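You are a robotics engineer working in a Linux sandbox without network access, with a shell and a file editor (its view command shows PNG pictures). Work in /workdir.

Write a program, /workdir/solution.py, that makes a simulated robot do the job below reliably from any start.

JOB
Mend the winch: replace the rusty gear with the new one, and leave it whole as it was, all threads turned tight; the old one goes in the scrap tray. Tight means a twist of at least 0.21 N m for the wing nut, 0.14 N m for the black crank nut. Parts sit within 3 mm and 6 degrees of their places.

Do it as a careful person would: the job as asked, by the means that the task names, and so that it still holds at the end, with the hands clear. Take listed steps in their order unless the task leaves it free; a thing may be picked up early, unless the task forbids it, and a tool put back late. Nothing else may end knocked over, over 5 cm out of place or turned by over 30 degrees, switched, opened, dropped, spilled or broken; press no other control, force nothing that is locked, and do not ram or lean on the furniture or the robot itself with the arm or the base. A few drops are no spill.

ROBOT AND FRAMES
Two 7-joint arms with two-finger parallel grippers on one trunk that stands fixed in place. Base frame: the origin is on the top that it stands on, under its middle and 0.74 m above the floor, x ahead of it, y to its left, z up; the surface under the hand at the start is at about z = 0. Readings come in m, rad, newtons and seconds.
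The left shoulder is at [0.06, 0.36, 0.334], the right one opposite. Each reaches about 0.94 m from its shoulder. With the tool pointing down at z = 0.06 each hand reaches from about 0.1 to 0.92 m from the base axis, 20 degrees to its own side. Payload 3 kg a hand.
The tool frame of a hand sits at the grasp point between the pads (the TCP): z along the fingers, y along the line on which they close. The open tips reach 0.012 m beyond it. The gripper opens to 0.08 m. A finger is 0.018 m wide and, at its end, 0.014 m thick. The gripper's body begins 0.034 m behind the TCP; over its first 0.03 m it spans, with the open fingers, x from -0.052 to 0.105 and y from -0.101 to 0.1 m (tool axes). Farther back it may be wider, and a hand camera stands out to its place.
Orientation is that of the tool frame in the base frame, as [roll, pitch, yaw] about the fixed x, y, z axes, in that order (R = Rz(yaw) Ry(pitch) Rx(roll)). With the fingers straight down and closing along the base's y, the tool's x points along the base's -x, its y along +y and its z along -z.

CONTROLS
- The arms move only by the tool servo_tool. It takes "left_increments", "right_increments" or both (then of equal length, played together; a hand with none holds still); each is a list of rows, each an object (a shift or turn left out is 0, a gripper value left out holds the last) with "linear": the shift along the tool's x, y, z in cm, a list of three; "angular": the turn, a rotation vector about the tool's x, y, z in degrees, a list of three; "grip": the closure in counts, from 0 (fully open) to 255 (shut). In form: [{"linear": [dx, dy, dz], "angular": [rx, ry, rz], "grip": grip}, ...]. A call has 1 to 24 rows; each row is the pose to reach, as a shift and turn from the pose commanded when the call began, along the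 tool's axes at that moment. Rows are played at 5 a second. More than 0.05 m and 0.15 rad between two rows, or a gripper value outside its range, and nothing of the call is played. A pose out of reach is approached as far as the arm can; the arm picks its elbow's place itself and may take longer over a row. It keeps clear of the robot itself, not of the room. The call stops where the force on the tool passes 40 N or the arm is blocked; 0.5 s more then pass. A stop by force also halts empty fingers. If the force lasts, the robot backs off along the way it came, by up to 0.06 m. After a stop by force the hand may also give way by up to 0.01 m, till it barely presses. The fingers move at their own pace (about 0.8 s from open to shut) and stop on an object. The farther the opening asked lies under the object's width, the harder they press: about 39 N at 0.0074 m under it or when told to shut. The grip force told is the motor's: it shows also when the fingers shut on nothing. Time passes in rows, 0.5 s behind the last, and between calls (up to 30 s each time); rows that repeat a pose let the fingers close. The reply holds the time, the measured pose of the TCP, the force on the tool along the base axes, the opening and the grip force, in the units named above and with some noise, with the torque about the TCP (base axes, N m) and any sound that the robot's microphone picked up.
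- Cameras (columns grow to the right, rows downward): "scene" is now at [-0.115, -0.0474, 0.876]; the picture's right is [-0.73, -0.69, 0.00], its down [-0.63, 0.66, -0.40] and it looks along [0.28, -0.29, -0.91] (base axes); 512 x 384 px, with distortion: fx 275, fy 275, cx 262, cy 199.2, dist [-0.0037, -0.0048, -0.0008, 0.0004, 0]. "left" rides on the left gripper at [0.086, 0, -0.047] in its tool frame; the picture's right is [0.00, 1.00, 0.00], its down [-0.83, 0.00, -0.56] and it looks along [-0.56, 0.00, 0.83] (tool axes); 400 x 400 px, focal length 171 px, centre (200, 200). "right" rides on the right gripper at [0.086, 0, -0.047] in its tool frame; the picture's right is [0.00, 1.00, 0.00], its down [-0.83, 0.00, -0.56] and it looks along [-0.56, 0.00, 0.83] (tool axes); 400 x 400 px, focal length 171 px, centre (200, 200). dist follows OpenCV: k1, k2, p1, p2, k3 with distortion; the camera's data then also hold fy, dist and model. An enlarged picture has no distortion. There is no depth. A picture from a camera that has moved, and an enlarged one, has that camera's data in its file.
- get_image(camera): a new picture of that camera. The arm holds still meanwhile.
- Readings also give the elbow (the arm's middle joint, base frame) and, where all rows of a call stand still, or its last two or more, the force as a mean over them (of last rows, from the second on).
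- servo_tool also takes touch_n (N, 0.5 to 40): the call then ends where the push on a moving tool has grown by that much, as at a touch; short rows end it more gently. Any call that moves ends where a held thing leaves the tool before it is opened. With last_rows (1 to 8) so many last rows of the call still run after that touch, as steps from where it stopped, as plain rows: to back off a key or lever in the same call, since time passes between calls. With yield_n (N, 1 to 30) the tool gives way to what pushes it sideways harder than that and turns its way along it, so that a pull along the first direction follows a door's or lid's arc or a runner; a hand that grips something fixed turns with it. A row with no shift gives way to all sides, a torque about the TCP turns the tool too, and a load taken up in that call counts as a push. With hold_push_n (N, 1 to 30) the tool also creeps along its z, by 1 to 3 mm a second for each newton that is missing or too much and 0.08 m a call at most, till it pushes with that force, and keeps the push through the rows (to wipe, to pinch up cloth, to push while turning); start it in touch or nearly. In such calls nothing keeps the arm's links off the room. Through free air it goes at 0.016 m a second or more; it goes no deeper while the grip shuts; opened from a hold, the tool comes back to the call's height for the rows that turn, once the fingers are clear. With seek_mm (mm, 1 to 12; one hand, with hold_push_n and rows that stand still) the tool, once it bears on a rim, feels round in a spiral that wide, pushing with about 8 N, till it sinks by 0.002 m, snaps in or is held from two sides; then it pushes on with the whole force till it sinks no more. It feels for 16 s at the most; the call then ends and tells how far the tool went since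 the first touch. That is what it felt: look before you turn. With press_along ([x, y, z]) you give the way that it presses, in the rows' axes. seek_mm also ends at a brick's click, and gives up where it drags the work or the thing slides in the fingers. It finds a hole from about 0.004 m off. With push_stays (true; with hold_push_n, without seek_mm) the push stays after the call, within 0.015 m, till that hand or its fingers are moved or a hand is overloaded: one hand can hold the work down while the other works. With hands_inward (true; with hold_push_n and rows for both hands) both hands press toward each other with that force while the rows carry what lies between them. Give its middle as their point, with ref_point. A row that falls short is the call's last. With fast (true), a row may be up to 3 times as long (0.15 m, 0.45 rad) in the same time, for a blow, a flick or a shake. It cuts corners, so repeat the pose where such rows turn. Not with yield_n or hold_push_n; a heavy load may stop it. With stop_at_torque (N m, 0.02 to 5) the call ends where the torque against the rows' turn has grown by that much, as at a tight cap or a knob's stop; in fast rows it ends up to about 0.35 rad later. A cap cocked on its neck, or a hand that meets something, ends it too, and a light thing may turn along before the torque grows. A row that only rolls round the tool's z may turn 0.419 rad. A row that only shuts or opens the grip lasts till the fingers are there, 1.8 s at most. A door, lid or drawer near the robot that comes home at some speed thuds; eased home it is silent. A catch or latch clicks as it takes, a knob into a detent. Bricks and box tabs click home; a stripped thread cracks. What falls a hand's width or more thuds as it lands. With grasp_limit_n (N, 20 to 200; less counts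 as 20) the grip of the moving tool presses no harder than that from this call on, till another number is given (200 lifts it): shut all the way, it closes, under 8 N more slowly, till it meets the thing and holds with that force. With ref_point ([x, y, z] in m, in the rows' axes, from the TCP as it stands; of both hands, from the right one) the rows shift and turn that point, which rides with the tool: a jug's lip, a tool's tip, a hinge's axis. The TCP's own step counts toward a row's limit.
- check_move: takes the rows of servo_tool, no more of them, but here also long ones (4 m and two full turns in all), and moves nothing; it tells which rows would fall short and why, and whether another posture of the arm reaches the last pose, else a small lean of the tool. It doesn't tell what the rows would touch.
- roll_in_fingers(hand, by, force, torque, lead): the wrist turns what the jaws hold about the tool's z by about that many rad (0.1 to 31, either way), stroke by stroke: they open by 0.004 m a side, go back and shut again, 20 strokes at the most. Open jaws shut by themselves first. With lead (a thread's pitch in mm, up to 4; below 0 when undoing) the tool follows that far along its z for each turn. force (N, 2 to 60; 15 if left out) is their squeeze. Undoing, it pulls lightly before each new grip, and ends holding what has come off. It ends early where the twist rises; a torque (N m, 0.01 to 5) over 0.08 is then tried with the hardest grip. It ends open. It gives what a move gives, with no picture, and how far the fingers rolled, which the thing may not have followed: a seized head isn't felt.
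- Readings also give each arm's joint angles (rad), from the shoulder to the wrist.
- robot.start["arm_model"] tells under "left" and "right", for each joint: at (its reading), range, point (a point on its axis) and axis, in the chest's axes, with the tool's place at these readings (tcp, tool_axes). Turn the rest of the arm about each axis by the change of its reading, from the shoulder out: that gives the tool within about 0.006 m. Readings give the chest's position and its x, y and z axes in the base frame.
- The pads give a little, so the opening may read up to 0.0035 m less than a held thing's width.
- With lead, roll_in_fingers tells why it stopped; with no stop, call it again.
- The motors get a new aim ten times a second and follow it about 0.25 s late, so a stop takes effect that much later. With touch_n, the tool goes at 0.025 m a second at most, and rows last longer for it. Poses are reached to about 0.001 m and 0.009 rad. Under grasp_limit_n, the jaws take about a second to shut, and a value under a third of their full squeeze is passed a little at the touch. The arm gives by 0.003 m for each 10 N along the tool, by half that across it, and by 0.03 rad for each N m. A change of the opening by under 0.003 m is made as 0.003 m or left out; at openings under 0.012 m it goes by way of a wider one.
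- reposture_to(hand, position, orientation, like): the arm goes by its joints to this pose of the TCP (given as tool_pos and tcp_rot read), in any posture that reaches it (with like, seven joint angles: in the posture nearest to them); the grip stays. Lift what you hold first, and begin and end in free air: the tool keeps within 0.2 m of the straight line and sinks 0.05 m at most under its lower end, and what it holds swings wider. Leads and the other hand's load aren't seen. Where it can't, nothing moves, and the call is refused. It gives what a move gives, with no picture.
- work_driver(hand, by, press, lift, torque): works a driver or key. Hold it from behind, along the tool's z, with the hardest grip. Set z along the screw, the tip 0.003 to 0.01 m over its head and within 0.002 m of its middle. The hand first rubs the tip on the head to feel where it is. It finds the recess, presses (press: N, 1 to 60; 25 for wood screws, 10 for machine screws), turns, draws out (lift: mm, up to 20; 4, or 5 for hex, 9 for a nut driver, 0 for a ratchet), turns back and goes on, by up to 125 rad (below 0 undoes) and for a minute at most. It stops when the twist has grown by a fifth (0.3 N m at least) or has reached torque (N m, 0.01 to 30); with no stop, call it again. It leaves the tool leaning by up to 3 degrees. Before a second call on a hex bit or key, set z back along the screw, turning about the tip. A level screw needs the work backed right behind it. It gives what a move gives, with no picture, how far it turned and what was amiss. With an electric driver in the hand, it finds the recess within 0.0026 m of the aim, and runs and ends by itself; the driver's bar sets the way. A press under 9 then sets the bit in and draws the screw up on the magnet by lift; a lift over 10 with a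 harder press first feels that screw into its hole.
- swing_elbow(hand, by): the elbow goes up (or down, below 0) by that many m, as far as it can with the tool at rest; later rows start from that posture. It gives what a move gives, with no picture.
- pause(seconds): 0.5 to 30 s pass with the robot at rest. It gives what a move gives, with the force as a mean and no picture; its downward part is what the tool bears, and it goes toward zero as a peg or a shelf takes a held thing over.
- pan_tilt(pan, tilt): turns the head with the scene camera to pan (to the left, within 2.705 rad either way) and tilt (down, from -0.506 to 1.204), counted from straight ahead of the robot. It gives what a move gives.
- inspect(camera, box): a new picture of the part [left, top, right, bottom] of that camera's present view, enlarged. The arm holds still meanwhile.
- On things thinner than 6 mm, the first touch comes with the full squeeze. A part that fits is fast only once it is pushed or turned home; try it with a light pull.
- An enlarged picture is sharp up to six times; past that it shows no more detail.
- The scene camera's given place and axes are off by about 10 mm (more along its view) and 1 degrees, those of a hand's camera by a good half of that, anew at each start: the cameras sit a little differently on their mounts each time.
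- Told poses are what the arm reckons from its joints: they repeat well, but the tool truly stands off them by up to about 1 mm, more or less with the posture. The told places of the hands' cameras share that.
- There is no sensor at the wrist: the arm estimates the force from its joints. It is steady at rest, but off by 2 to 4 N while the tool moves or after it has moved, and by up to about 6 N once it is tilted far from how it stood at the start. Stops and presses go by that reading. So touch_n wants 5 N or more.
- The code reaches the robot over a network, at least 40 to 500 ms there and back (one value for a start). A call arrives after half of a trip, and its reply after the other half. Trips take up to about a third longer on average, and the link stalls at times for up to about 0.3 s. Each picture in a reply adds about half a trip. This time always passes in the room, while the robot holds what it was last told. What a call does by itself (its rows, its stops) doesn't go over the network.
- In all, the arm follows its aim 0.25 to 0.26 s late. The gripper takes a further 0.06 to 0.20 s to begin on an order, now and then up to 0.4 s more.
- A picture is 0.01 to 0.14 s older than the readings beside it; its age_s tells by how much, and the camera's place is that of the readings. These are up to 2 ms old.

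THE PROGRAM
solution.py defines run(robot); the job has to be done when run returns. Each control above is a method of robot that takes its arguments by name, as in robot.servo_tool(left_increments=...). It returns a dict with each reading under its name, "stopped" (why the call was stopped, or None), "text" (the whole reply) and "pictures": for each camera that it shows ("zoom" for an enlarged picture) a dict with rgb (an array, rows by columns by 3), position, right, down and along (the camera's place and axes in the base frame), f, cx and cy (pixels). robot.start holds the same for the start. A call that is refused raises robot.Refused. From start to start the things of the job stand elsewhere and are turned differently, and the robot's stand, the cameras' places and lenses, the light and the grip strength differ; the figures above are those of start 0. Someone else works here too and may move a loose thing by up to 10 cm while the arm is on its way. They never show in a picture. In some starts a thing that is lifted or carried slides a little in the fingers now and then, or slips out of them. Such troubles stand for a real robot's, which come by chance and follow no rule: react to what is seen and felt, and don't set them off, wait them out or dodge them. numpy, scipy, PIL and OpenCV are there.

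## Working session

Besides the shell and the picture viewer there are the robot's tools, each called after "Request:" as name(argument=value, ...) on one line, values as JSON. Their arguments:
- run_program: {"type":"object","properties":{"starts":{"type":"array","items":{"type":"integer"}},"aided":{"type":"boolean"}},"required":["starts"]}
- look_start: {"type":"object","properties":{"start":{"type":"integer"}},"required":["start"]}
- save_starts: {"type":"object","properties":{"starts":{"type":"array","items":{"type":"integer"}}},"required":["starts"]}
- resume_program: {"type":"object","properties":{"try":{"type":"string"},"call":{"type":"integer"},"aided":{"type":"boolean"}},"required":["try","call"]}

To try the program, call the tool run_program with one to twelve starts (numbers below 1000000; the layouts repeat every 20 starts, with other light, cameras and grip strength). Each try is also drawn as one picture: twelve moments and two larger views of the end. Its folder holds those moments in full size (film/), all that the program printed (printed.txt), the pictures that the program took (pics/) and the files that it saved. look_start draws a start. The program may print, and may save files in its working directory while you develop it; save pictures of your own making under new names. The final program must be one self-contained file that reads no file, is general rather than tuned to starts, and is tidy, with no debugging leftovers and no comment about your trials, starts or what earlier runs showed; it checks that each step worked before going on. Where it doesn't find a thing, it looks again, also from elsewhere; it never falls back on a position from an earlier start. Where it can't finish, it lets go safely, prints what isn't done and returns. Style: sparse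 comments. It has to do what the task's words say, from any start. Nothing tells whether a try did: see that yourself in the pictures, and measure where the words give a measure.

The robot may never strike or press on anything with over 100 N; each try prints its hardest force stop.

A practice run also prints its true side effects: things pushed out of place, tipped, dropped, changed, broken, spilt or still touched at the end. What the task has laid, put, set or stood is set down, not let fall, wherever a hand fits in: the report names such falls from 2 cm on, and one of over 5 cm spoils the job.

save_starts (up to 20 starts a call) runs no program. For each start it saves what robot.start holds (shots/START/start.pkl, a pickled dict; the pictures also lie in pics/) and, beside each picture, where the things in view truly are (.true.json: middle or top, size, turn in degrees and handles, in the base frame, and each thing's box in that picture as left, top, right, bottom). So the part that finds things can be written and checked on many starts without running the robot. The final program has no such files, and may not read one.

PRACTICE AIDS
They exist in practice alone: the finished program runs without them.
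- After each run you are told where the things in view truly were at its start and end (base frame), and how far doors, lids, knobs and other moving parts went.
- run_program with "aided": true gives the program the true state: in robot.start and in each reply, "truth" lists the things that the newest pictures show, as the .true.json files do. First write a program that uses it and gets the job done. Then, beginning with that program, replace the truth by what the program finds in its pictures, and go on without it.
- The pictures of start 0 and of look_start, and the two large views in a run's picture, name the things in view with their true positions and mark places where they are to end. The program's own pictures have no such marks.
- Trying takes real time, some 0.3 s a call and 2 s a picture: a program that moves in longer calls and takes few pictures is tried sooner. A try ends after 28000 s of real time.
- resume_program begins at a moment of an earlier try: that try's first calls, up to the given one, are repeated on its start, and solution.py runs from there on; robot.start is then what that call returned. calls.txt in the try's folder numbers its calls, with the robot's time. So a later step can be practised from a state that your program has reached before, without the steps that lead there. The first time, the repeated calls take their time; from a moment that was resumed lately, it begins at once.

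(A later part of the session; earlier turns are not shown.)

```bash
cd /workdir; cat src/40_arm.py src/50_things.py
```

```text
FLIP = pose(R=np.diag([-1.0, 1.0, -1.0]))
HIGH = 0.33  # the fingers pass over everything on the bench
WRIST = 2.0  # how far the wrist is turned from its middle, rad
BODY = np.concatenate([grid(0.05, 0.0125) * [1, 2, 1] - 0.028 * Z, grid(0.03, 0.015) * [1, 1.5, 1] + [0.08, 0, -0.028],
                       0.065 * circle(12) - 0.13 * Z, 0.075 * circle(12) - 0.2 * Z, 0.075 * circle(12) - 0.28 * Z])


class Setback(Exception):
    """A step went wrong in a way that a new look and try may mend."""


class Stuck(Exception):
    """The job can't go on."""


def hand(p, yaw):
    return level(p, yaw) @ FLIP


def hand_yaw(T):
    return np.arctan2(-T[..., 1, 0] - T[..., 0, 1], T[..., 1, 1] - T[..., 0, 0])


def fingertips(width):
    return np.array([[x, side * (width / 2 + y), z] for x in (-0.009, 0.009) for side in (-1, 1)
                     for y, z in ((0, 0.011), (0.014, 0.011), (0.025, -0.018))])


class Arm:
    def __init__(self, robot, side):
        self.robot, self.side = robot, side
        self.sign = 1 if side == 'right' else -1
        self.shoulder = np.array(robot.start['arm_model'][side]['point'][0]) * [1, 1, 0]
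        self.read(robot.start)
        self.goal = self.at
        picture = robot.start['pictures'][side]
        self.mount = Mount(inverse(self.at) @ camera_pose(picture))
        self.lens = picture['f'], picture['cx']
        self.home = self.station(0.34, -0.15)
        self.held = None  # the part in the fingers

    def read(self, reply):
        def get(name):
            return np.array(reply['%s_%s' % (self.side, name)], float)

        self.at = pose(get('tool_pos'), Rotation.from_euler('xyz', get('tcp_rot')).as_matrix())
        self.force, self.twist = get('ft_force'), get('wrist_torque')[2]
        self.width, self.joints = float(get('width')), get('joint angles')
        return reply

    def radius(self, p):
        return np.linalg.norm((p - self.shoulder)[..., :2], axis=-1)

    def bearing(self, p):
        return np.arctan2(p[..., 1] - self.shoulder[1], p[..., 0] - self.shoulder[0])

    def around(self, radius, bearing, z):
        return self.shoulder + [radius * math.cos(bearing), radius * math.sin(bearing), z]

    def middle(self, p):
        """The yaw at which the wrist is in the middle of its range."""
        return self.bearing(p) + self.sign * PI / 4

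    def wrist(self, T):
        return wrap(hand_yaw(T) - self.middle(T[..., :3, 3]))

    def over(self, p, wrist=0.0):
        return hand(p, self.middle(p) + wrist)

    def station(self, radius, inward):
        return self.over(self.around(radius, self.sign * inward, HIGH))

    def crowding(self, p):
        """How far (m) places lie outside the zone in which this hand works with ease."""
        other = np.linalg.norm((p - self.shoulder * [1, -1, 0])[..., :2], axis=-1)
        gaps = 0.31 - self.radius(p), self.radius(p) - 0.74, 0.265 - other, 0.2 - np.linalg.norm(p[..., :2], axis=-1)
        return np.maximum(gaps, 0).sum(0)

    def strain(self, T):
        return self.crowding(T[..., :3, 3] - 0.2 * T[..., :3, 2]) + 0.2 * np.maximum(abs(self.wrist(T)) - WRIST, 0)

    def rows(self, poses, widths=None):
        rows, last = [], np.zeros(3)
        for k, T in enumerate(poses):
            step = inverse(self.goal) @ T
            vector = turn_vector(step[:3, :3])
            if norm(last) > 2 and vector @ last < 0:
                vector = vector - 2 * PI * unit(vector)
            last = vector
            rows.append({'linear': (step[:3, 3] * 100).tolist(), 'angular': np.degrees(vector).tolist()})
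            if widths and widths.get(k) is not None:
                rows[-1]['grip'] = int(round(np.clip(255 * (1 - widths[k] / 0.08), 0, 255)))
        return {self.side + '_increments': rows}

    def reaches(self, poses):
        return 'fall short' not in self.robot.check_move(**self.rows(poses))['text']

    def play(self, poses, widths=None, **options):
        """One call of up to 24 poses; widths maps a row to the opening asked there. Tells why it stopped."""
        start = self.goal
        stopped = self.read(self.robot.servo_tool(**self.rows(poses, widths), **options))['stopped']
        self.goal = self.at if stopped else poses[-1]
        if stopped and "row's line" in stopped:
            way = unit(poses[-1][:3, 3] - start[:3, 3])
            self.goal = moved(poses[-1], way * (way @ (self.at[:3, 3] - poses[-1][:3, 3])))
        if self.held and self.width < self.held.least_width:
            part, self.held = self.held, None
            part.pose, part.lost = self.at @ part.in_hand, True
            raise Setback('the %s slipped out of the fingers' % part.name)
        return stopped

    def line(self, start, end, count=40):
        """Poses on a straight way that keeps off the shoulder and never winds the wrist past its stops."""
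        a, b = start[:3, 3], end[:3, 3]
        wrists = [self.wrist(T) for T in (start, end)]
        leans = [turn_vector(hand(0 * Z, hand_yaw(T))[:3, :3].T @ T[:3, :3]) for T in (start, end)]
        nearest = min(self.radius(a), self.radius(b), 0.32)
        poses = []
        for t in np.linspace(0, 1, count + 1):
            p = a + t * (b - a)
            p = self.around(max(self.radius(p), nearest), self.bearing(p), p[2])
            poses.append(self.over(p, wrists[0] + t * (wrists[1] - wrists[0])) @ pose(R=turn(leans[0] + t * (leans[1] - leans[0]))))
        return np.array(poses)

    def follow(self, poses, step=0.03, swing=0.13, width=None, **options):
        """Plays a way, cut into rows of that length; tells why it stopped."""
        poses = [self.goal] + list(poses)
        moves = [(b[:3, 3] - a[:3, 3], turn_vector(b[:3, :3] @ a[:3, :3].T)) for a, b in zip(poses, poses[1:])]
        cost = np.cumsum([0] + [max(norm(shift) / step, norm(vector) / swing, 1e-6) for shift, vector in moves])
        count, rows = math.ceil(cost[-1]), []
        for place in np.interp(np.arange(1, count + 1) / count * cost[-1], cost, range(len(cost))):
            k = min(int(place), len(moves) - 1)
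            shift, vector = ((place - k) * part for part in moves[k])
            rows.append(pose(poses[k][:3, 3] + shift, turn(vector) @ poses[k][:3, :3]))
        for k in range(0, count, 24):
            stopped = self.play(rows[k:k + 24], {0: width}, **options)
            if stopped:
                return stopped
        return None

    def miss(self, target):
        off = inverse(target) @ self.at
        return max(norm(off[:3, 3]), 0.08 * norm(turn_vector(off[:3, :3])))

    def run_through(self, poses, within=0.003, **options):
        """A way through free air that has to arrive."""
        if self.follow(poses, **options):
            raise Setback('the %s arm met something on its way' % self.side)
        for _ in range(2):
            if within < self.miss(poses[-1]) < 0.03:
                self.goal = self.at
                self.follow(poses[-1:])
        if self.miss(poses[-1]) > max(within, 0.003):
            self.goal = self.at
            raise Setback('the %s arm fell short' % self.side)

    def move(self, target, within=0.003, **options):
        self.run_through(self.line(self.goal, target), within, **options)

    def rise(self, z, **options):
        if self.goal[2, 3] < z - 0.001:
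            self.run_through([moved(self.goal, (z - self.goal[2, 3]) * Z)], 0.01, **options)

    def lower(self, target, force=6):
        """Goes slowly down until the push grows by force; tells how far over the target it ended."""
        if not self.follow([moved(target, max((self.goal - target)[2, 3] - 0.003, 0) * Z), target], 0.005, touch_n=force):
            self.goal = moved(target, (self.at - target)[:3, 3] * [1, 1, 0])  # a slow descent shows the aim's drift
        return (self.at - target)[2, 3]

    def pull(self, height, force):
        """Goes slowly up; tells whether nothing held the hand back."""
        target = moved(self.goal, height * Z)
        return not self.follow([target], 0.005, touch_n=force) and (target - self.at)[2, 3] < 0.002

    def jaws(self, width):
        self.play([self.goal], {0: width})

    def let_go(self, width):
        part, self.held = self.held, None
        if part:
            part.pose = self.at @ part.in_hand
        self.jaws(width)

    def rest(self):
        self.read(self.robot.pause(seconds=0.5))

    def straighten(self):
        """Brings an elbow that has drifted sideways back up."""
        if abs(self.joints[2]) > 0.45:
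            self.read(self.robot.swing_elbow(hand=self.side, by=0.2))

    def look(self, points=None, margin=0.01):
        """A picture from the hand, enlarged round the points."""
        self.rest()
        if points is None:
            return View(self.robot.get_image(camera=self.side)['pictures'][self.side], self.mount, self.width, self.at[:3, 3])
        f, half = self.lens
        c = apply(inverse(self.at @ self.mount.true()), points)
        depth = np.maximum(c[:, 2:], 0.03)
        uv, pad = f * c[:, :2] / depth + half, f * margin / depth
        low, high = (uv - pad).min(0).clip(0, 2 * half), (uv + pad).max(0).clip(0, 2 * half)
        size = int(np.clip((high - low).max(), half / 3, 2 * half))
        corner = ((low + high - size) / 2).clip(0, 2 * half - size).astype(int)
        reply = self.robot.inspect(camera=self.side, box=corner.tolist() + (corner + size).tolist())
        return View(reply['pictures']['zoom'], self.mount, self.width, self.at[:3, 3])


# How freely a pose may be fitted: three shifts (m) and three turns (rad).
ON_BENCH = 0.005, 0.005, 0.0003, 0.003, 0.003, 0.2
ON_PIN = 0.0005, 0.0005, 0.002, 0.02, 0.02, 0.3
IN_HAND = 0.001, 0.0005, 0.001, 0.005, 0.02, 0.01
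SLID = 0.002, 0.0005, 0.004, 0.01, 0.1, 0.02
THREAD = 12 * PI  # the length of the winch's threads


class Thing:
    """Something that the job needs; period is the turn after which it looks the same."""

    def __init__(self, name, shape, colour, period):
        self.name, self.shape, self.colour, self.period = name, shape, colour, period
        self.pose, self.lost = None, False

    def corners(self):
        return apply(self.pose, self.shape.corners())

    def outline(self):
        return np.concatenate([self.shape.corners(), self.shape.edges[::5, 0]])

    def turns(self, span, step=0.003):
        """Turns about z to try within that span, each moving the thing's rim by step."""
        step /= np.linalg.norm(self.shape.corners()[:, :2], axis=1).max()
        return grid(min(span, self.period / 2), step, ([1],))[:, 0]


class Part(Thing):
    """A thing that the fingers take: at grip, with the hand at one of the yaws (degrees)."""

    def __init__(self, name, shape, colour, period, seat, grip, yaws, width, opening, lever=0.01):
        super().__init__(name, shape, colour, period)
        self.lever = lever  # how far from its axis it has to fit
        self.seat, self.grip, self.yaws = pose(seat), np.array(grip), np.radians(yaws)
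        self.width, self.least_width, self.opening = width, max(0.001, width - 0.005), opening
        self.in_hand = None

    def holds(self, tilts=(0,)):
        return [hand(self.grip + 0.0055 * abs(tilt) * Z, yaw) @ pose(R=turn(tilt * Y)) for tilt in tilts for yaw in self.yaws]


class Nut(Part):
    """A threaded part; the fingers have to rise by hop to turn back over it."""

    def __init__(self, *part, pitch, tight, hop):
        super().__init__(*part)
        self.pitch, self.tight, self.hop = pitch, tight, hop
        self.undone = 0.0  # rad from its tight place

    def height(self, turned=0.0):
        return np.clip(self.undone + turned, 0, THREAD) * self.pitch / (2 * PI)


def gear(name, colour):
    return Part(name, gear_shape(), colour, PI / 3, (SPINDLE, 0, 0.012), (0, 0, 0.085), range(30, 360, 60), 0.017, 0.035)


def wing_nut(x):
    return Nut('wing nut', wing_shape(), 'steel', PI, (x, 0, 0.058), (0, 0, 0.024), (0, 180), 0.0026, 0.014,
               pitch=0.001, tight=0.21, hop=0.01)


def black_nut():
    return Nut('black nut', knob_shape(), 'black', 0, (SPINDLE, 0, 0.1), (0, 0, 0.0155), range(0, 360, 30), 0.0285, 0.04,
               pitch=0.00125, tight=0.14, hop=0)


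def crank():
    return Part('crank', crank_shape(), 'steel', 2 * PI, (SPINDLE, 0, 0.0835), (0, 0, 0.0185), (0, 180), 0.03, 0.045)


def cover_plate():
    return Part('cover plate', plate_shape(), 'blue', 2 * PI, (0, 0, 0.054), (-0.03, 0, 0.0155), (0, 180), 0.0517, 0.07, STUD)


class Winch(Part):
    """The frame with the parts that are on it. Whole, it is held by the cover plate, leaning away from the crank."""

    def __init__(self, parts):
        super().__init__('winch', frame_shape(), 'blue', 2 * PI, (0, 0, 0), (0, 0, 0), (), 0.05, 0.07)
        self.frame, self.fitted, self.least_width = self.shape, {}, 0.04
        for part in parts:
            self.take(part, part.seat)

    def take(self, part, seat):
        self.fitted[part] = seat
        self.rebuild()

    def give_up(self, part):
        del self.fitted[part]
        self.rebuild()

    def rebuild(self):
        self.shape = Shape().add(self.frame)
        for part, seat in self.fitted.items():
            self.shape.add(part.shape, seat)

    def holds(self, tilts=None):
        return [pose([x, 0, z], turn(tilt * Y)) @ hand(0 * Z, yaw)
                for x, z, tilt, yaw in ((-0.04, 0.068, -0.2, 0), (-0.04, 0.068, -0.35, PI), (0.083, 0.059, 0.5, PI), (0.083, 0.059, 0.6, 0))]
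```

```bash
cd /workdir; cat src/60_eyes.py src/70_hands.py
```

```text
class Eyes:
    """Keeps track of where the things are."""

    def __init__(self, robot):
        self.robot, self.bench = robot, Bench()
        self.arms = [Arm(robot, side) for side in ('right', 'left')]
        self.old, self.new = gear('rusty gear', 'rust'), gear('new gear', 'gold')
        self.plate, self.crank, self.knob = cover_plate(), crank(), black_nut()
        self.wings = [wing_nut(-STUD), wing_nut(STUD)]
        self.stack = [self.plate, *self.wings, self.crank, self.knob]
        self.winch = Winch([self.old] + self.stack)
        self.tray = Thing('scrap tray', tray_shape(), 'red', PI)

    def where(self, thing):
        return self.winch.pose @ self.winch.fitted[thing] if thing in self.winch.fitted else thing.pose

    def loose(self, *apart):
        held = [arm.held for arm in self.arms]
        return [thing for thing in [self.winch, self.tray, self.old, self.new] + self.stack
                if thing.pose is not None and thing not in [*self.winch.fitted, *held, *apart]]

    def heights(self, *apart, margin=0.015):
        return self.bench.heights([(thing.shape, thing.pose) for thing in self.loose(*apart)], margin)

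    def spot(self, views, thing, areas, span, step):
        """Looks for a thing on the bench at each patch of its colour."""
        z = thing.shape.corners()[:, 2].max() / 2.5
        tried, best = [], 0.2
        for p, _ in sorted((blob for view in views for blob in blobs(view, thing.colour, z, *areas)), key=lambda blob: -blob[1]):
            near = sorted((view for view in views if view.inside(view.project(p), 10)), key=lambda view: -view.scale(p))[:3]
            if near and all(norm(p - other) > span for other in tried):
                tried.append(p)
                poses = turned(level(p - z * Z), np.arange(0, thing.period, 0.1))
                T, quality = match(near, thing.shape, poses, grid(span, step), step, ON_BENCH)
                share = np.mean([colour_share(view, thing.colour, thing.shape, T) for view in near])
                if quality * min(share, 0.5) > best and quality > 0.4:
                    thing.pose, thing.lost, best = T, False, quality * min(share, 0.5)

    def survey(self):
        """Looks along the bench with both hands, maps it, and finds the winch, the new gear and the tray."""
        for arm in self.arms:
            arm.rise(HIGH)
            arm.move(arm.home, 0.01)
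        views = []
        for arm in self.arms:
            own = []
            for station, yaw in ((arm.home, -1.0), (arm.station(0.36, 0.8), PI / 2)):
                arm.move(hand(station[:3, 3], arm.sign * yaw), 0.01)
                own.append(arm.look())
            sight_fingers(own + [View(self.robot.start['pictures'][arm.side], arm.mount, self.robot.start[arm.side + '_width'])])
            for view in own:
                self.bench.learn(view)
            for outward in (0.5, 0.8):
                station = arm.station(0.35, -outward)
                if self.bench.bare[self.bench.distance(station[:3, 3] - 0.13 * arm.sign * Y) < 0.05].mean() > 0.8:
                    arm.home = station
            arm.move(hand(arm.home[:3, 3], arm.sign * 1.3), 0.01)
            views += own + [arm.look()]
            self.bench.learn(views[-1])
            arm.move(arm.home, 0.01)
            arm.straighten()
        self.spot(views, self.winch, (0.004, 0.03), 0.06, 0.005)
        self.spot(views, self.new, (0.0004, 0.004), 0.02, 0.002)
        self.spot(views, self.tray, (0.005, 0.03), 0.04, 0.004)
        for thing in (self.winch, self.new, self.tray):
            if thing.pose is None:
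                raise Stuck('the %s is nowhere to be seen' % thing.name)
            self.bench.bare |= self.bench.footprint(thing.corners(), 0.02)

    def around(self, thing):
        """The shapes that may hide a thing."""
        held = [(arm.held.shape, arm.at @ arm.held.in_hand) for arm in self.arms if arm.held not in (None, thing)]
        return [(other.shape, other.pose) for other in self.loose(thing)] + held

    def trace(self, view, thing):
        """Refines the pose of a thing on the bench."""
        for span, reach, step in ((0.04 if thing is self.winch else 0.5, 0.008, 0.001), (0.5 if thing is self.winch else PI, 0.03, 0.002)):
            poses = turned(thing.pose, thing.turns(span, 3 * step))
            T, quality = match([view], thing.shape, poses, grid(reach, step), step, ON_BENCH, self.around(thing))
            if quality > 0.5:
                thing.pose = level(T[:3, 3] * [1, 1, 0], heading(T))
                return
        thing.lost = True
        raise Setback('the %s is not where it was' % thing.name)

    def trace_fitted(self, view, part):
        """Refines the turn of a part on the winch; tells how well it is seen there."""
        seat = self.winch.fitted[part]
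        self.winch.give_up(part)
        for span in (0.1, PI):
            poses = turned(self.winch.pose @ seat, part.turns(span))
            T, quality = match([view], part.shape, poses, grid(0.001, 0.001, (Z,)), 0.001, ON_PIN, self.around(part))
            if quality > 0.6:
                break
        self.winch.take(part, level(seat[:3, 3], heading(T) - heading(self.winch.pose)) if quality > 0.4 else seat)
        return quality

    def trace_held(self, arm):
        """Looks whether the held part has slid in the fingers, and notes how it sits then."""
        part = arm.held
        view = arm.look(apply(arm.at @ part.in_hand, part.shape.corners()), 0.02)
        axes, before = view.tool[:3, :3], view.tool @ part.in_hand
        quality = support([view], part.shape, fit([view], part.shape, before, IN_HAND, axes=axes, reaches=(3, 2, 1.5)))
        poses = [view.tool @ pose(R=turn(tilt * Y)) @ part.in_hand for tilt in np.linspace(-0.6, 0.6, 25)]
        T, better = match([view], part.shape, poses, grid(0.012, 0.001, axes.T[::2] * [[0.5], [1]]), 0.001, SLID, axes=axes)
        slid = better > max(0.55, quality + 0.2)
        if slid:
            part.in_hand = inverse(view.tool) @ T
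        return slid

    def sight(self, arm, thing):
        """A close look at a thing that is about to be touched."""
        fitted = thing in self.winch.fitted
        whole = self.winch if fitted else thing
        view = arm.look(whole.corners(), 0.025)
        self.trace(view, whole)
        if fitted:
            self.trace_fitted(view, thing)

    def find(self, arm, thing):
        raise Stuck('the %s is lost' % thing.name)


TILTS = 0, 0.35, -0.35, 0.6, -0.6
OVER = 0.135  # empty fingers pass over the loose parts, wherever they are


class Hands(Eyes):
    """Moves the hands and carries things."""

    def route(self, arm, start, end, field, points):
        """A way that stays low but clears everything; it ends over end if that isn't clear."""
        poses = arm.line(start, end)
        z = poses[:, 2, 3]
        needed = np.maximum(z + self.bench.overlap(field, poses, points) + 0.01, min(z[0], z[-1]))
        needed[[0, -1]] = np.maximum(needed[[0, -1]], z[[0, -1]])
        steps = np.linalg.norm(np.diff(poses[:, :2, 3], axis=0), axis=1) + 0.1 * abs(np.diff(arm.wrist(poses))) + 0.002
        along = np.r_[0, np.cumsum(steps)]
        poses[:, 2, 3] = (needed - abs(along[:, None] - along)).max(1)
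        return poses

    def load(self, part, in_hand, width):
        """Points of the hand and of what it holds, in the tool's axes."""
        return np.concatenate([BODY, fingertips(width)] + ([apply(in_hand, part.outline())] if part else []))

    def go(self, arm, target, width=None, within=0.003):
        if not arm.held:
            arm.rise(min(OVER, target[2, 3]))
        points = self.load(arm.held, arm.held and arm.held.in_hand, max(width or 0, arm.width))
        poses = self.route(arm, arm.goal, target, self.heights(), points)
        arm.rise(poses[0, 2, 3])
        arm.run_through(poses, within, width=width)

    def make_way(self, *arms):
        """Sends the other arms to their places of rest."""
        for arm in self.arms:
            if arm not in arms and arm.miss(arm.home) > 0.02:
                self.go(arm, arm.home, within=0.01)
                arm.straighten()

    def travel(self, arm, target, width=None):
        self.make_way(arm)
        self.go(arm, target, width)
        arm.straighten()

    def choose(self, part, places, costs, arms, tilts=(0,), apart=()):
        """The easiest arm, hold and place to carry a part to, or None."""
        holder = [arm for arm in self.arms if arm.held is part]
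        source = holder[0].goal @ part.in_hand if holder else self.where(part)
        field, options = self.heights(part, *apart), []
        for hold in [inverse(part.in_hand)] if holder else part.holds(tilts):
            points = self.load(part, inverse(hold), part.opening)
            start, ends = source @ hold, places @ hold
            blocked = 0 if holder or part in self.winch.fitted else max(0, self.bench.overlap(field, start[None], BODY)[0])
            crowded = self.bench.overlap(field, ends, points).clip(0)
            for arm in holder or arms:
                strain = arm.strain(ends) + (0 if holder else arm.strain(start))
                total = costs + 3 * strain + 10 * (blocked + crowded) + 0.2 * lean(hold @ FLIP)
                total += 0.02 * (abs(arm.wrist(start)) + abs(arm.wrist(ends)))
                options += [(total[k], strain[k], arm, hold, places[k]) for k in total.argsort()[:2] if blocked + crowded[k] < 0.003]
        for _, strain, arm, hold, place in sorted(options, key=lambda option: option[0])[:25]:
            if strain < 0.005 or strain < 0.2 and self.feasible(arm, part, source, hold, place):
                return arm, hold, place
        return None

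    def feasible(self, arm, part, source, hold, place):
        self.make_way(arm)
        start, end = source @ hold, place @ hold
        first = self.route(arm, arm.goal, start, self.heights(), self.load(None, None, part.opening))
        second = self.route(arm, start, end, self.heights(part), self.load(part, inverse(hold), part.width))
        return arm.reaches([*first[::5], start, *second[::5], end, moved(end, 0.04 * Z)])

    def spots(self, part, arms):
        """Places on the bench within easy reach of these arms, and what it costs to use each."""
        cells = self.bench.cells[::4, ::4]
        distance = np.linalg.norm(cells - self.where(part)[:3, 3] * [1, 1, 0], axis=-1)
        crowding = sum(arm.crowding(cells) for arm in arms)
        near_tray = np.maximum(0.21 - np.linalg.norm(cells - self.tray.pose[:3, 3], axis=-1), 0)
        free = (self.heights(part, margin=0.04)[::4, ::4] < 0) & (crowding < 0.01)
        cost = (distance + 10 * crowding + 2 * near_tray)[free]
        best = cost.argsort()[:250]
        return np.array([level(p, k * PI / 6) for p in cells[free][best] for k in range(12)]), np.repeat(cost[best], 12)

    def nearest_hold(self, part, hold, wanted):
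        """The same hold on a part that was seen anew, turned by the part's symmetry toward the wanted pose."""
        off = hand_yaw(wanted) - hand_yaw(self.where(part) @ hold)
        return level(0 * Z, off - (wrap(off, part.period) if part.period else 0)) @ hold

    def grasp(self, arm, part, hold):
        """Takes a part in the fingers after a look at it; gives the hold that it used."""
        wanted = self.where(part) @ hold
        self.travel(arm, moved(wanted, max(0.03, OVER - wanted[2, 3]) * Z), part.opening)
        while True:
            self.sight(arm, part)
            hold = self.nearest_hold(part, hold, wanted)
            target = self.where(part) @ hold
            gap = (arm.goal - target)[2, 3]
            arm.move(moved(target, gap * Z))
            if gap < 0.06:
                break
            arm.move(moved(target, 0.025 * Z))
        if arm.lower(target, 8) > 0.002:
            raise Setback('the fingers came down on something beside the %s' % part.name)
        arm.jaws(0)
        if not part.least_width < arm.width < part.width + 0.003:
            raise Setback('the fingers missed the %s' % part.name)
        off = inverse(arm.at) @ target
        part.in_hand = pose(off[:3, 3] * [1, 0, 1], turn(turn_vector(off[:3, :3]) * Y)) @ inverse(hold)
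        return hold

    def lift(self, arm, part):
        """Draws a grasped part straight up until it is clear."""
        arm.held = part
        if part in self.winch.fitted:
            part.pose = self.where(part)
            self.winch.give_up(part)
        depth = self.bench.overlap(self.heights(margin=0.01), arm.goal[None], apply(part.in_hand, part.outline()))[0]
        if not arm.pull(max(depth, 0) + 0.012, 12):
            raise Setback('the %s is stuck' % part.name)

    def set_down(self, arm, place):
        part = arm.held
        self.travel(arm, moved(place, 0.015 * Z) @ inverse(part.in_hand))
        self.trace_held(arm)
        target = place @ inverse(part.in_hand)
        arm.move(moved(target, (arm.goal @ part.in_hand - place)[2, 3] * Z))
        if (arm.goal - target)[2, 3] > 0.03:
            arm.move(moved(target, 0.02 * Z))
        if arm.lower(moved(target, -0.005 * Z)) > 0.012:
            raise Setback('the %s met something before it stood' % part.name)
        self.release(arm, part)
        part.pose = level(part.pose[:3, 3] * [1, 1, 0], heading(part.pose))

    def release(self, arm, part):
        arm.let_go(part.opening)
        arm.rise(arm.goal[2, 3] + 0.03)

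    def take_up(self, part, plan):
        """Lifts a part as planned, unless it is in the hand; gives the place, as the hold now needs it."""
        arm, hold, place = plan
        if arm.held is not part:
            place = place @ hold @ inverse(self.grasp(arm, part, hold))
            self.lift(arm, part)
        return place

    def park(self, part, arms, users, tilts=(0,)):
        """Carries a part with one of the arms to a free place that the users reach."""
        plan = self.choose(part, *self.spots(part, users), arms, tilts)
        if not plan:
            raise Stuck('there is no way to put the %s aside' % part.name)
        self.set_down(plan[0], self.take_up(part, plan))
```

```bash
cd /workdir; cat src/80_job.py; cat dev/log.py dev/build.sh dev/show.sh
```

```text
class Job(Hands):
    def __init__(self, robot):
        super().__init__(robot)
        self.arm = None  # the arm that works on the winch
        self.origin = None  # where the winch stood, while it stands elsewhere

    def slide_winch(self, places, costs):
        """Slides the whole winch over the bench to the cheapest of the places that has a clear way."""
        winch, field = self.winch, self.heights(self.winch)
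        foot, start = winch.outline()[::6], winch.pose
        places, costs = places[costs.argsort()[:60]], np.sort(costs)[:60]
        clear = [self.bench.overlap(field, self.sweep(start, place), foot).max() <= max(0.002, self.bench.overlap(field, start[None], foot)[0])
                 for place in places]
        plan = any(clear) and self.choose(winch, places[clear], costs[clear], self.arms)
        if not plan:
            raise Stuck('the winch cannot be moved to where it is needed')
        arm, hold, place = plan
        hold = self.grasp(arm, winch, hold)
        if self.origin is None:
            self.origin = winch.pose
        arm.held = winch
        arm.follow(self.sweep(winch.pose, place) @ hold, 0.01, 0.05)
        self.release(arm, winch)
        self.sight(arm, winch)
        if norm((winch.pose - place)[:2, 3]) > 0.015:
            raise Setback('the winch did not follow the hand')

    def sweep(self, start, end):
        angle = wrap(heading(end) - heading(start))
        return np.array([pose(start[:3, 3] + t * (end - start)[:3, 3], turn(t * angle * Z) @ start[:3, :3]) for t in np.linspace(0, 1, 9)])

    def make_room(self):
        """Chooses the arm for the work; a winch that stands too near the robot is slid clear of it."""
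        now = self.winch.pose
        pins = np.array([[-STUD, 0, 0], [STUD, 0, 0], [SPINDLE, 0, 0]])
        swept = np.concatenate([pin + 0.11 * circle(16) + 0.105 * Z for pin in pins])

        def awkward(arm, places):
            crowding = arm.crowding(pins @ places[:, :3, :3].transpose(0, 2, 1) + places[:, None, :3, 3]).max(1)
            return crowding + self.bench.overlap(self.heights(self.winch, margin=0.005), places, swept).clip(0)

        def errands(arm):
            return sum(0.01 * (arm.crowding(thing.pose[:3, 3]) > 0.01) for thing in (self.new, self.tray))

        self.arm = min(self.arms, key=lambda arm: awkward(arm, now[None])[0] + errands(arm))
        if awkward(self.arm, now[None])[0] > 0.015:
            shifts = grid(0.25, 0.0125)
            places = np.array([moved(T, shift) for T in turned(now, (0, -0.35, 0.35)) for shift in shifts])
            costs = np.min([20 * awkward(arm, places) + errands(arm) for arm in self.arms], 0)
            costs += np.tile(np.linalg.norm(shifts, axis=1), 3) + np.repeat([0, 0.08, 0.08], len(shifts))
            costs += 20 * self.bench.overlap(self.heights(self.winch, margin=0.025), places, self.winch.outline()[::6]).clip(0)
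            self.slide_winch(places, costs)
            self.arm = min(self.arms, key=lambda arm: awkward(arm, self.winch.pose[None])[0] + errands(arm))

    def put_back(self):
        if self.origin is not None:
            self.slide_winch(self.origin[None], np.zeros(1))
            self.origin = None

    def calibrate(self):
        """Fits the camera's mount and the winch to close pictures from three sides."""
        arm, winch, views, poses = self.arm, self.winch, [], []
        for wrist in (-1.7, 0, 1.7):
            self.travel(arm, arm.over(winch.pose[:3, 3] + 0.15 * Z, wrist), 0.04)
            views.append(arm.look(np.r_[winch.corners(), apply(arm.at, fingertips(arm.width))], 0.02))
            self.trace(views[-1], winch)
            poses.append(fit(views[-1:], winch.shape, winch.pose, (0.01, 0.01, 0.01, 0.03, 0.03, 0.2)))
        if max(norm((T - poses[0])[:3, 3]) for T in poses) > 0.015:
            raise Setback('the winch has moved')
        T = reconcile(views, winch.shape, poses)
        arm.mount.error[:3] += T[2, 3] * arm.mount.told[2, :3]
        winch.pose = level(T[:3, 3] * [1, 1, 0], heading(T))
        for part in [self.crank] + self.wings:
            self.trace_fitted(views[-1], part)
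        self.crank.seat = winch.fitted[self.crank]

    def on_axis(self, nut, wrist, height):
        """The tool's pose on a nut that stands that high over its seat."""
        return self.arm.over(apply(self.winch.pose @ nut.seat, nut.grip + height * Z), wrist)

    def stroke(self, nut):
        return np.array([-PI / 2, PI / 2])

    def spiral(self, nut, start, end, swing=0.32, lift=0.0):
        """Poses that turn the hand about the nut's axis and follow its thread."""
        wrists = np.linspace(start, end, 1 + max(1, math.ceil(abs(end - start) / swing)))[1:]
        return [self.on_axis(nut, wrist, nut.height(wrist - start) + lift) for wrist in wrists]

    def note(self, nut, angle):
        nut.undone += angle
        self.winch.take(nut, level(nut.seat[:3, 3] + nut.height() * Z, hand_yaw(self.arm.at) - heading(self.winch.pose)))

    def comes_off(self):
        """Tells by a light pull whether the nut in the fingers is free."""
        arm = self.arm
        start, z = arm.goal, arm.at[2, 3]
        for height in (0.003, 0.005):
            arm.play([moved(start, (z - start[2, 3] + height) * Z)] * 2)
            if arm.at[2, 3] - z < height - 0.002:
                arm.play([start])
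                return False
        return True

    def regrip(self, nut, start, end):
        """Lets the nut go, turns back and takes it again."""
        arm = self.arm
        here, there = (self.on_axis(nut, wrist, nut.height()) for wrist in (start, end))
        back = [self.on_axis(nut, wrist, nut.height() + nut.hop) for wrist in np.linspace(start, end, 9)]
        stopped = arm.play([here, here] + back + [there] * 3, {1: nut.opening, 13: 0})
        if stopped or not nut.least_width < arm.width < nut.width + 0.003:
            raise Setback('the fingers missed the %s' % nut.name)

    def grasp_nut(self, nut, wrist):
        """Takes a nut on its thread with the wrist as near to that angle as it goes; gives the angle."""
        arm = self.arm
        angles = [arm.wrist(self.where(nut) @ hold) for hold in nut.holds()]
        best = np.argmin([abs(angle - wrist) + 10 * (abs(angle) > 2.45) for angle in angles])
        self.grasp(arm, nut, nut.holds()[best])
        return arm.wrist(arm.at)

    def unscrew(self, nut):
        arm, (low, high) = self.arm, self.stroke(nut)
        wrist = self.grasp_nut(nut, low)
        while nut.undone < 2 * THREAD:
            if arm.play(self.spiral(nut, wrist, high)):
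                raise Setback('the hand was stopped on the %s' % nut.name)
            self.note(nut, high - wrist)
            if nut.undone > 0.85 * THREAD and self.comes_off():
                nut.in_hand = inverse(hand(nut.grip, 0))
                return self.lift(arm, nut)
            self.regrip(nut, high, low)
            wrist = low
        raise Stuck('the %s does not come off' % nut.name)

    def take_off(self, part):
        if isinstance(part, Nut) and part in self.winch.fitted:
            self.unscrew(part)
        if part in self.winch.fitted or self.arm.held:
            self.park(part, [self.arm], [self.arm])

    def scrap(self):
        """Takes the rusty gear to the tray, by way of the bench if one hand can't do it."""
        old, tray = self.old, self.tray
        shifts = grid(0.03, 0.015) * [1.5, 1, 1]
        places = np.array([tray.pose @ level(shift + 0.004 * Z, yaw) for shift in shifts for yaw in np.arange(12) * PI / 6])
        costs = np.repeat(np.linalg.norm(shifts, axis=1), 12)
        plan = None
        if old in self.winch.fitted:
            plan = self.choose(old, places, costs, [self.arm], apart=[tray])
            if not plan:
                self.park(old, [self.arm], self.arms)
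        plan = plan or self.choose(old, places, costs, self.arms, TILTS, [tray])
        if not plan:
            raise Stuck('no hand reaches the scrap tray')
        self.set_down(plan[0], self.take_up(old, plan))

    def fetch(self, part, seats):
        """Picks a part up; gives the one of these seats that suits the wrist best."""
        places = np.array([self.winch.pose @ seat for seat in seats])
        plan = self.choose(part, places, np.zeros(len(places)), [self.arm], apart=[self.winch])
        if not plan:
            self.park(part, self.arms, self.arms, TILTS)
            raise Setback('the %s is hard to reach' % part.name)
        return inverse(self.winch.pose) @ self.take_up(part, plan)

    def align(self, part, seat, height):
        """Brings the held part that high over its seat, after a look at both."""
        arm, winch = self.arm, self.winch

        def over(above):
            return winch.pose @ moved(seat, (height + above) * Z) @ inverse(part.in_hand)

        aside = 0.1 * winch.pose[:3, 1] * (part is self.plate)  # the plate would hide the winch
        self.travel(arm, min((moved(over(0.022), sign * aside) for sign in (-1, 1)), key=lambda T: arm.strain(T) + 0.1 * T[0, 3]))
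        self.trace(arm.look(winch.corners(), 0.025), winch)
        self.travel(arm, over(0.022))
        if self.trace_held(arm):
            arm.move(over(0.022))
        if max(arm.lower(over(0.01)), arm.lower(over(0))) > 0.003:
            raise Setback('the %s met something over the winch' % part.name)

    def wiggle(self, part, size):
        """Under a light push, shifts and turns the held part a little every way."""
        arm = self.arm
        middle = arm.goal @ part.in_hand
        sizes = size * np.sin(np.linspace(0.3, PI, 24))
        arm.play([middle @ level(a * np.array([math.cos(1.1 * k), math.sin(1.1 * k), 0]), a / part.lever * math.sin(0.68 * k))
                  @ inverse(part.in_hand) for k, a in enumerate(sizes)], hold_push_n=5)
        arm.goal = moved(arm.goal, ((arm.at - arm.goal)[2, 3] - 0.0015) * Z)
        arm.rise(arm.at[2, 3] + 0.001)

    def put_on(self, part):
        arm, winch = self.arm, self.winch
        seat = level(part.seat[:3, 3], heading(self.crank.seat) if part in (self.crank, self.new) else 0)
        seat = self.fetch(part, turned(seat, np.arange(0, 6, part.period)))
        self.align(part, seat, PIN_TOP + 0.002 - seat[2, 3])
        home = winch.pose @ seat @ inverse(part.in_hand)
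        for size in (0.0006, 0.001, 0.0015, 0.0015, 0.0025, 0):
            if arm.lower(moved(home, -0.004 * Z)) < 0.006:
                break
            if not size:
                raise Stuck('the %s does not go home' % part.name)
            self.wiggle(part, size)
        self.release(arm, part)
        winch.take(part, seat)

    def start_thread(self, nut):
        """Sets a nut on its thread and gives it the first half turn."""
        arm, (low, high) = self.arm, self.stroke(nut)
        nut.undone = THREAD
        self.fetch(nut, turned(nut.seat, np.arange(0, 6, nut.period or PI / 6)))
        hold = hand(nut.grip, hand_yaw(inverse(nut.in_hand)))
        self.align(nut, inverse(self.winch.pose) @ self.on_axis(nut, high, 0) @ inverse(hold), nut.height() + 0.004)
        skew = inverse(nut.in_hand @ hold)
        lift = arm.lower(self.on_axis(nut, high, 0) @ skew, 5) - nut.height() - 0.001
        arm.play([T @ skew for T in self.spiral(nut, high, high, 1, lift) + self.spiral(nut, high, low, 0.2, lift)])
        if self.comes_off():
            raise Stuck('the %s did not catch the thread' % nut.name)
        arm.held = None
        self.note(nut, low - high)
        self.regrip(nut, low, high)
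        return high

    def twist(self, nut):
        """How hard the fingers twist the nut: the change of the wrist's reading as they let go."""
        arm = self.arm
        arm.rest()
        loaded = arm.twist
        arm.jaws(nut.width + 0.005)
        arm.rest()
        return loaded - arm.twist

    def screw_on(self, nut):
        arm, (low, high) = self.arm, self.stroke(nut)
        wrist = self.grasp_nut(nut, high) if nut in self.winch.fitted else self.start_thread(nut)
        limit = 1.4 * nut.tight
        while nut.undone > -THREAD / 2:
            if nut.undone > 0.5:
                poses = self.spiral(nut, wrist, max(low, wrist - nut.undone + 0.3))
            else:
                poses = self.spiral(nut, wrist, low, 0.03)[:24]
            stopped = arm.play(poses, stop_at_torque=limit)
            self.note(nut, arm.wrist(arm.goal) - wrist)
            wrist = arm.wrist(arm.goal)
            if stopped:
                twist = self.twist(nut)
                if twist > 1.4 * nut.tight:
                    return arm.rise(arm.goal[2, 3] + 0.03)
                arm.jaws(0)
                limit += 0.05
            if wrist < low + 0.1:
                self.regrip(nut, wrist, wrist + PI)
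                wrist += PI
        raise Stuck('the %s does not get tight' % nut.name)

    def steps(self):
        steps = [(self.survey,), (self.make_room,), (self.calibrate,)]
        steps += [(self.take_off, part) for part in self.stack[::-1]] + [(self.scrap,)]
        steps += [(self.screw_on if isinstance(part, Nut) else self.put_on, part) for part in [self.new] + self.stack]
        return steps + [(self.put_back,), (self.make_way,)]

    def recover(self):
        for arm in self.arms:
            if not arm.held and arm.at[2, 3] < OVER:
                arm.jaws(arm.width + 0.006)
                arm.rise(OVER)
        for thing in self.loose():
            if thing.lost:
                self.find(self.arm, thing)

    def do(self, step, *parts):
        for attempt in range(3):
            try:
                if attempt:
                    self.recover()
                return step(*parts)
            except Setback as trouble:
                print(trouble)
        raise Stuck('too many setbacks')


def run(robot):
    job = Job(robot)
    try:
        for step in job.steps():
            job.do(*step)
    except Stuck as trouble:
        print('Not done:', trouble)


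# ---- development tail: logging and checkpoints ----
import pickle as _pickle, os as _os, traceback as _tb, time as _time
np.set_printoptions(precision=2, suppress=True, linewidth=220)
RESUME = None


class _Log:
    f = None
    calls = 0
    truth = {}
    pic = 0


def log(*a):
    if _Log.f is None:
        _Log.f = open('log.txt', 'w')
    print(*a, file=_Log.f, flush=True)


_print = print


def print(*a, **k):
    if 'file' not in k:
        log('!!', *a)
    _print(*a, **k)


def _pp(T):
    return '[%.1f %.1f %.1f] yaw %.1f lean %.1f' % (*(T[:3, 3] * 1000), math.degrees(heading(T)), math.degrees(lean(T)))


class _Proxy:
    def __init__(self, robot):
        self._r, self.start, self.Refused = robot, robot.start, robot.Refused

    def __getattr__(self, name):
        def call(**kw):
            r = getattr(self._r, name)(**kw)
            _Log.calls += 1
            side = 'left' if 'left_increments' in kw or kw.get('hand') == 'left' or kw.get('camera') == 'left' else 'right' if name != 'pause' else _Log.side
            _Log.side = side
            opts = {k: (len(v) if k.endswith('increments') else round(v, 3) if isinstance(v, float) else v) for k, v in kw.items()}
            if name == 'pause' and not _Log.every:
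                _Log.reply = r
                return r
            s = '  #%d %s %s' % (_Log.calls, name, ' '.join('%s=%s' % (k[:5], v) for k, v in opts.items()))
            if name == 'check_move':
                s += ' ' + r['text'][:160]
            elif side + '_tool_pos' in r and name not in ('inspect', 'get_image'):
                T = pose(r[side + '_tool_pos'], Rotation.from_euler('xyz', r[side + '_tcp_rot']).as_matrix())
                q = r[side + '_joint angles']
                s += ' t%.0f %s f%s tq %.2f w %.1f q3 %.2f q7 %.2f' % (r['clock'], _pp(T @ FLIP), np.array(r[side + '_ft_force']).round(0), r[side + '_wrist_torque'][2], r[side + '_width'] * 1000, q[2], q[6])
                if r['stopped']:
                    s += ' STOP ' + r['stopped'].replace('the force on the tool changed by as much as was asked', 'touch').replace("the commanded pose now lies on the row's line, as far along as the tool got", 'line').replace('stopped in ', '')[:150]
                s += ''.join(' | ' + l for l in r['text'].split('\n') if not l.startswith(('left', 'right', 'chest', 'head', 'clock', 'stopped', 'truth', 'stops so far')) and l.strip())[:200]
            log(s)
            job = _Log.job
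            for arm in job.arms if job and name == 'servo_tool' else ():
                if arm.held and arm.side == side:
                    want = T @ arm.held.in_hand
                    c = arm.held.shape.corners()
                    mid = apply(want, (c.min(0) + c.max(0)) / 2)
                    ts = [t for t in r.get('truth', []) if 'centre' in t and arm.held.name.split()[0] in t['name'] and arm.held.name.split()[-1] == t['name'].split()[-1]]
                    if ts:
                        t = min(ts, key=lambda t: norm(np.array(t['centre']) - mid))
                        d = T[:3, :3].T @ (np.array(t['centre']) - mid) * 1000
                        if norm(d) > 2.5 or abs(t['tilt'] - math.degrees(lean(want))) > 2:
                            log('        SLID?', t['name'], d.round(1), 'tilt', t['tilt'], 'vs %.1f' % math.degrees(lean(want)))
            seen = {}
            for t in r.get('truth', []):
                if 'centre' in t and any(k in t['name'] for k in ('winch', 'gear', 'nut', 'tray')):
                    seen.setdefault(t['name'], []).append(t)
            for n, ts in seen.items():
                now = ' & '.join('%s y%s t%s z%s' % (t['centre'], t['yaw'], t['tilt'], t['foot_top_z'][0]) for t in ts)
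                if now != _Log.truth.get(n) and (name != 'servo_tool' or r['stopped'] or _Log.every):
                    _Log.truth[n] = now
                    log('        T', n, now)
            return r
        return call


_Log.every, _Log.side, _Log.job = False, 'right', None
_match = match


def match(views, shape, poses, *a, **k):
    t = _time.time()
    T, q = _match(views, shape, poses, *a, **k)
    log('     match n%d %s q %.2f (%.1fs)' % (len(shape.edges), _pp(T), q, _time.time() - t))
    return T, q


_support = support


def support(views, shape, T, others=()):
    q = _support(views, shape, T, others)
    if __import__('sys')._getframe(1).f_code.co_name == 'trace_held':
        log('     nominal q %.2f' % q, _pp(T))
    return q


_reconcile = reconcile


def reconcile(views, shape, poses):
    T = _reconcile(views, shape, poses)
    log('     reconciled', _pp(T), ['%.2f/%.2f' % (_support([v], shape, T), _support([v], v.fingers, v.tool)) for v in views])
    return T


def _trace(cls, name):
    inner = getattr(cls, name)

    def outer(self, *a, **k):
        log('   >', name, *[x.name if isinstance(x, Thing) else x.side if isinstance(x, Arm) else '%.4f' % x if isinstance(x, float) else '' for x in a])
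        before = name == 'trace_held' and a[0].held.in_hand
        r = inner(self, *a, **k)
        if name == 'trace_held':
            h = inverse(a[0].held.in_hand) @ FLIP
            d = a[0].held.in_hand @ inverse(before)
            log('     hold', _pp(h), 'slid %s' % r, 'change', d[:3, 3] * 1000, np.degrees(turn_vector(d[:3, :3])), 'world', _pp(a[0].at @ a[0].held.in_hand))
        if name == 'twist':
            log('     twist %.2f at %.0f' % (r, math.degrees(a[0].undone)))
        if name == 'calibrate':
            log('     mount', self.arm.mount.error * 1000, _pp(self.winch.pose))
        if name == 'choose':
            log('     plan', r and (r[0].side, _pp(r[1] @ FLIP), _pp(r[2])))
        return r
    setattr(cls, name, outer)


for _n in 'choose grasp lift set_down trace_held trace_fitted align slide_winch park find recover wiggle calibrate twist start_thread swing_crank erect'.split():
    if hasattr(Job, _n):
        _trace(Job, _n)
_do = Job.do


def _state(job):
    import copy
    robot = job.robot
    job.robot = job.arms[0].robot = job.arms[1].robot = None
    mod = __import__('sys').modules
    try:
        return _dump(job)
    finally:
        job.robot = job.arms[0].robot = job.arms[1].robot = robot


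class _P(_pickle.Pickler):
    def persistent_id(self, o):
        if isinstance(o, type) and globals().get(o.__name__) is o and o.__name__ in ('Job', 'Arm', 'Mount', 'Bench', 'Shape', 'Thing', 'Part', 'Nut', 'Winch'):
            return o.__name__


class _U(_pickle.Unpickler):
    def persistent_load(self, n):
        return globals()[n]


def _dump(o):
    import io, zlib
    b = io.BytesIO()
    _P(b).dump(o)
    return zlib.compress(b.getvalue())


def _logged_do(self, step, *parts):
    _Log.step += 1
    _Log.job = self
    if _Log.step <= _Log.skip:
        return
    log('== step', _Log.step, step.__name__, *[p.name for p in parts], 'after call', _Log.calls)
    open('job%02d.bin' % _Log.step, 'wb').write(_state(self))
    return _do(self, step, *parts)


Job.do = _logged_do
_Log.step = _Log.skip = 0
_run, _init = run, Job.__init__


def _resumed_init(self, robot):
    import io, zlib
    self.__dict__.update(_U(io.BytesIO(zlib.decompress(RESUME[0]))).load().__dict__)
    self.robot = self.arms[0].robot = self.arms[1].robot = robot
    _Log.skip, _Log.calls = RESUME[1] - 1, RESUME[2]


def run(robot):
    if RESUME:
        Job.__init__ = _resumed_init
    try:
        _run(_Proxy(robot))
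    except Exception:
        log(_tb.format_exc())
        print(_tb.format_exc()[-600:])
    print('steps', _Log.step)
#!/bin/bash
# build.sh [extra files...]: src layers plus extras -> solution.py
cd /workdir; cat src/*.py "$@" > solution.py; python3 -m py_compile solution.py && wc -l solution.py
#!/bin/bash
# show.sh run first-step [last-step]: condensed log
awk -v a="$2" -v b="${3:-$2}" '/^== step/{s=$3} s>=a&&s<=b' /workdir/runs/$1/log.txt | sed -e 's/servo_tool //; s/ lean / l/; s/ yaw / y/; s/  */ /g; s/ q3 [-0-9.]*//; s/ (right hand)//; s/ (left hand)//' | cut -c1-${W:-170}
```

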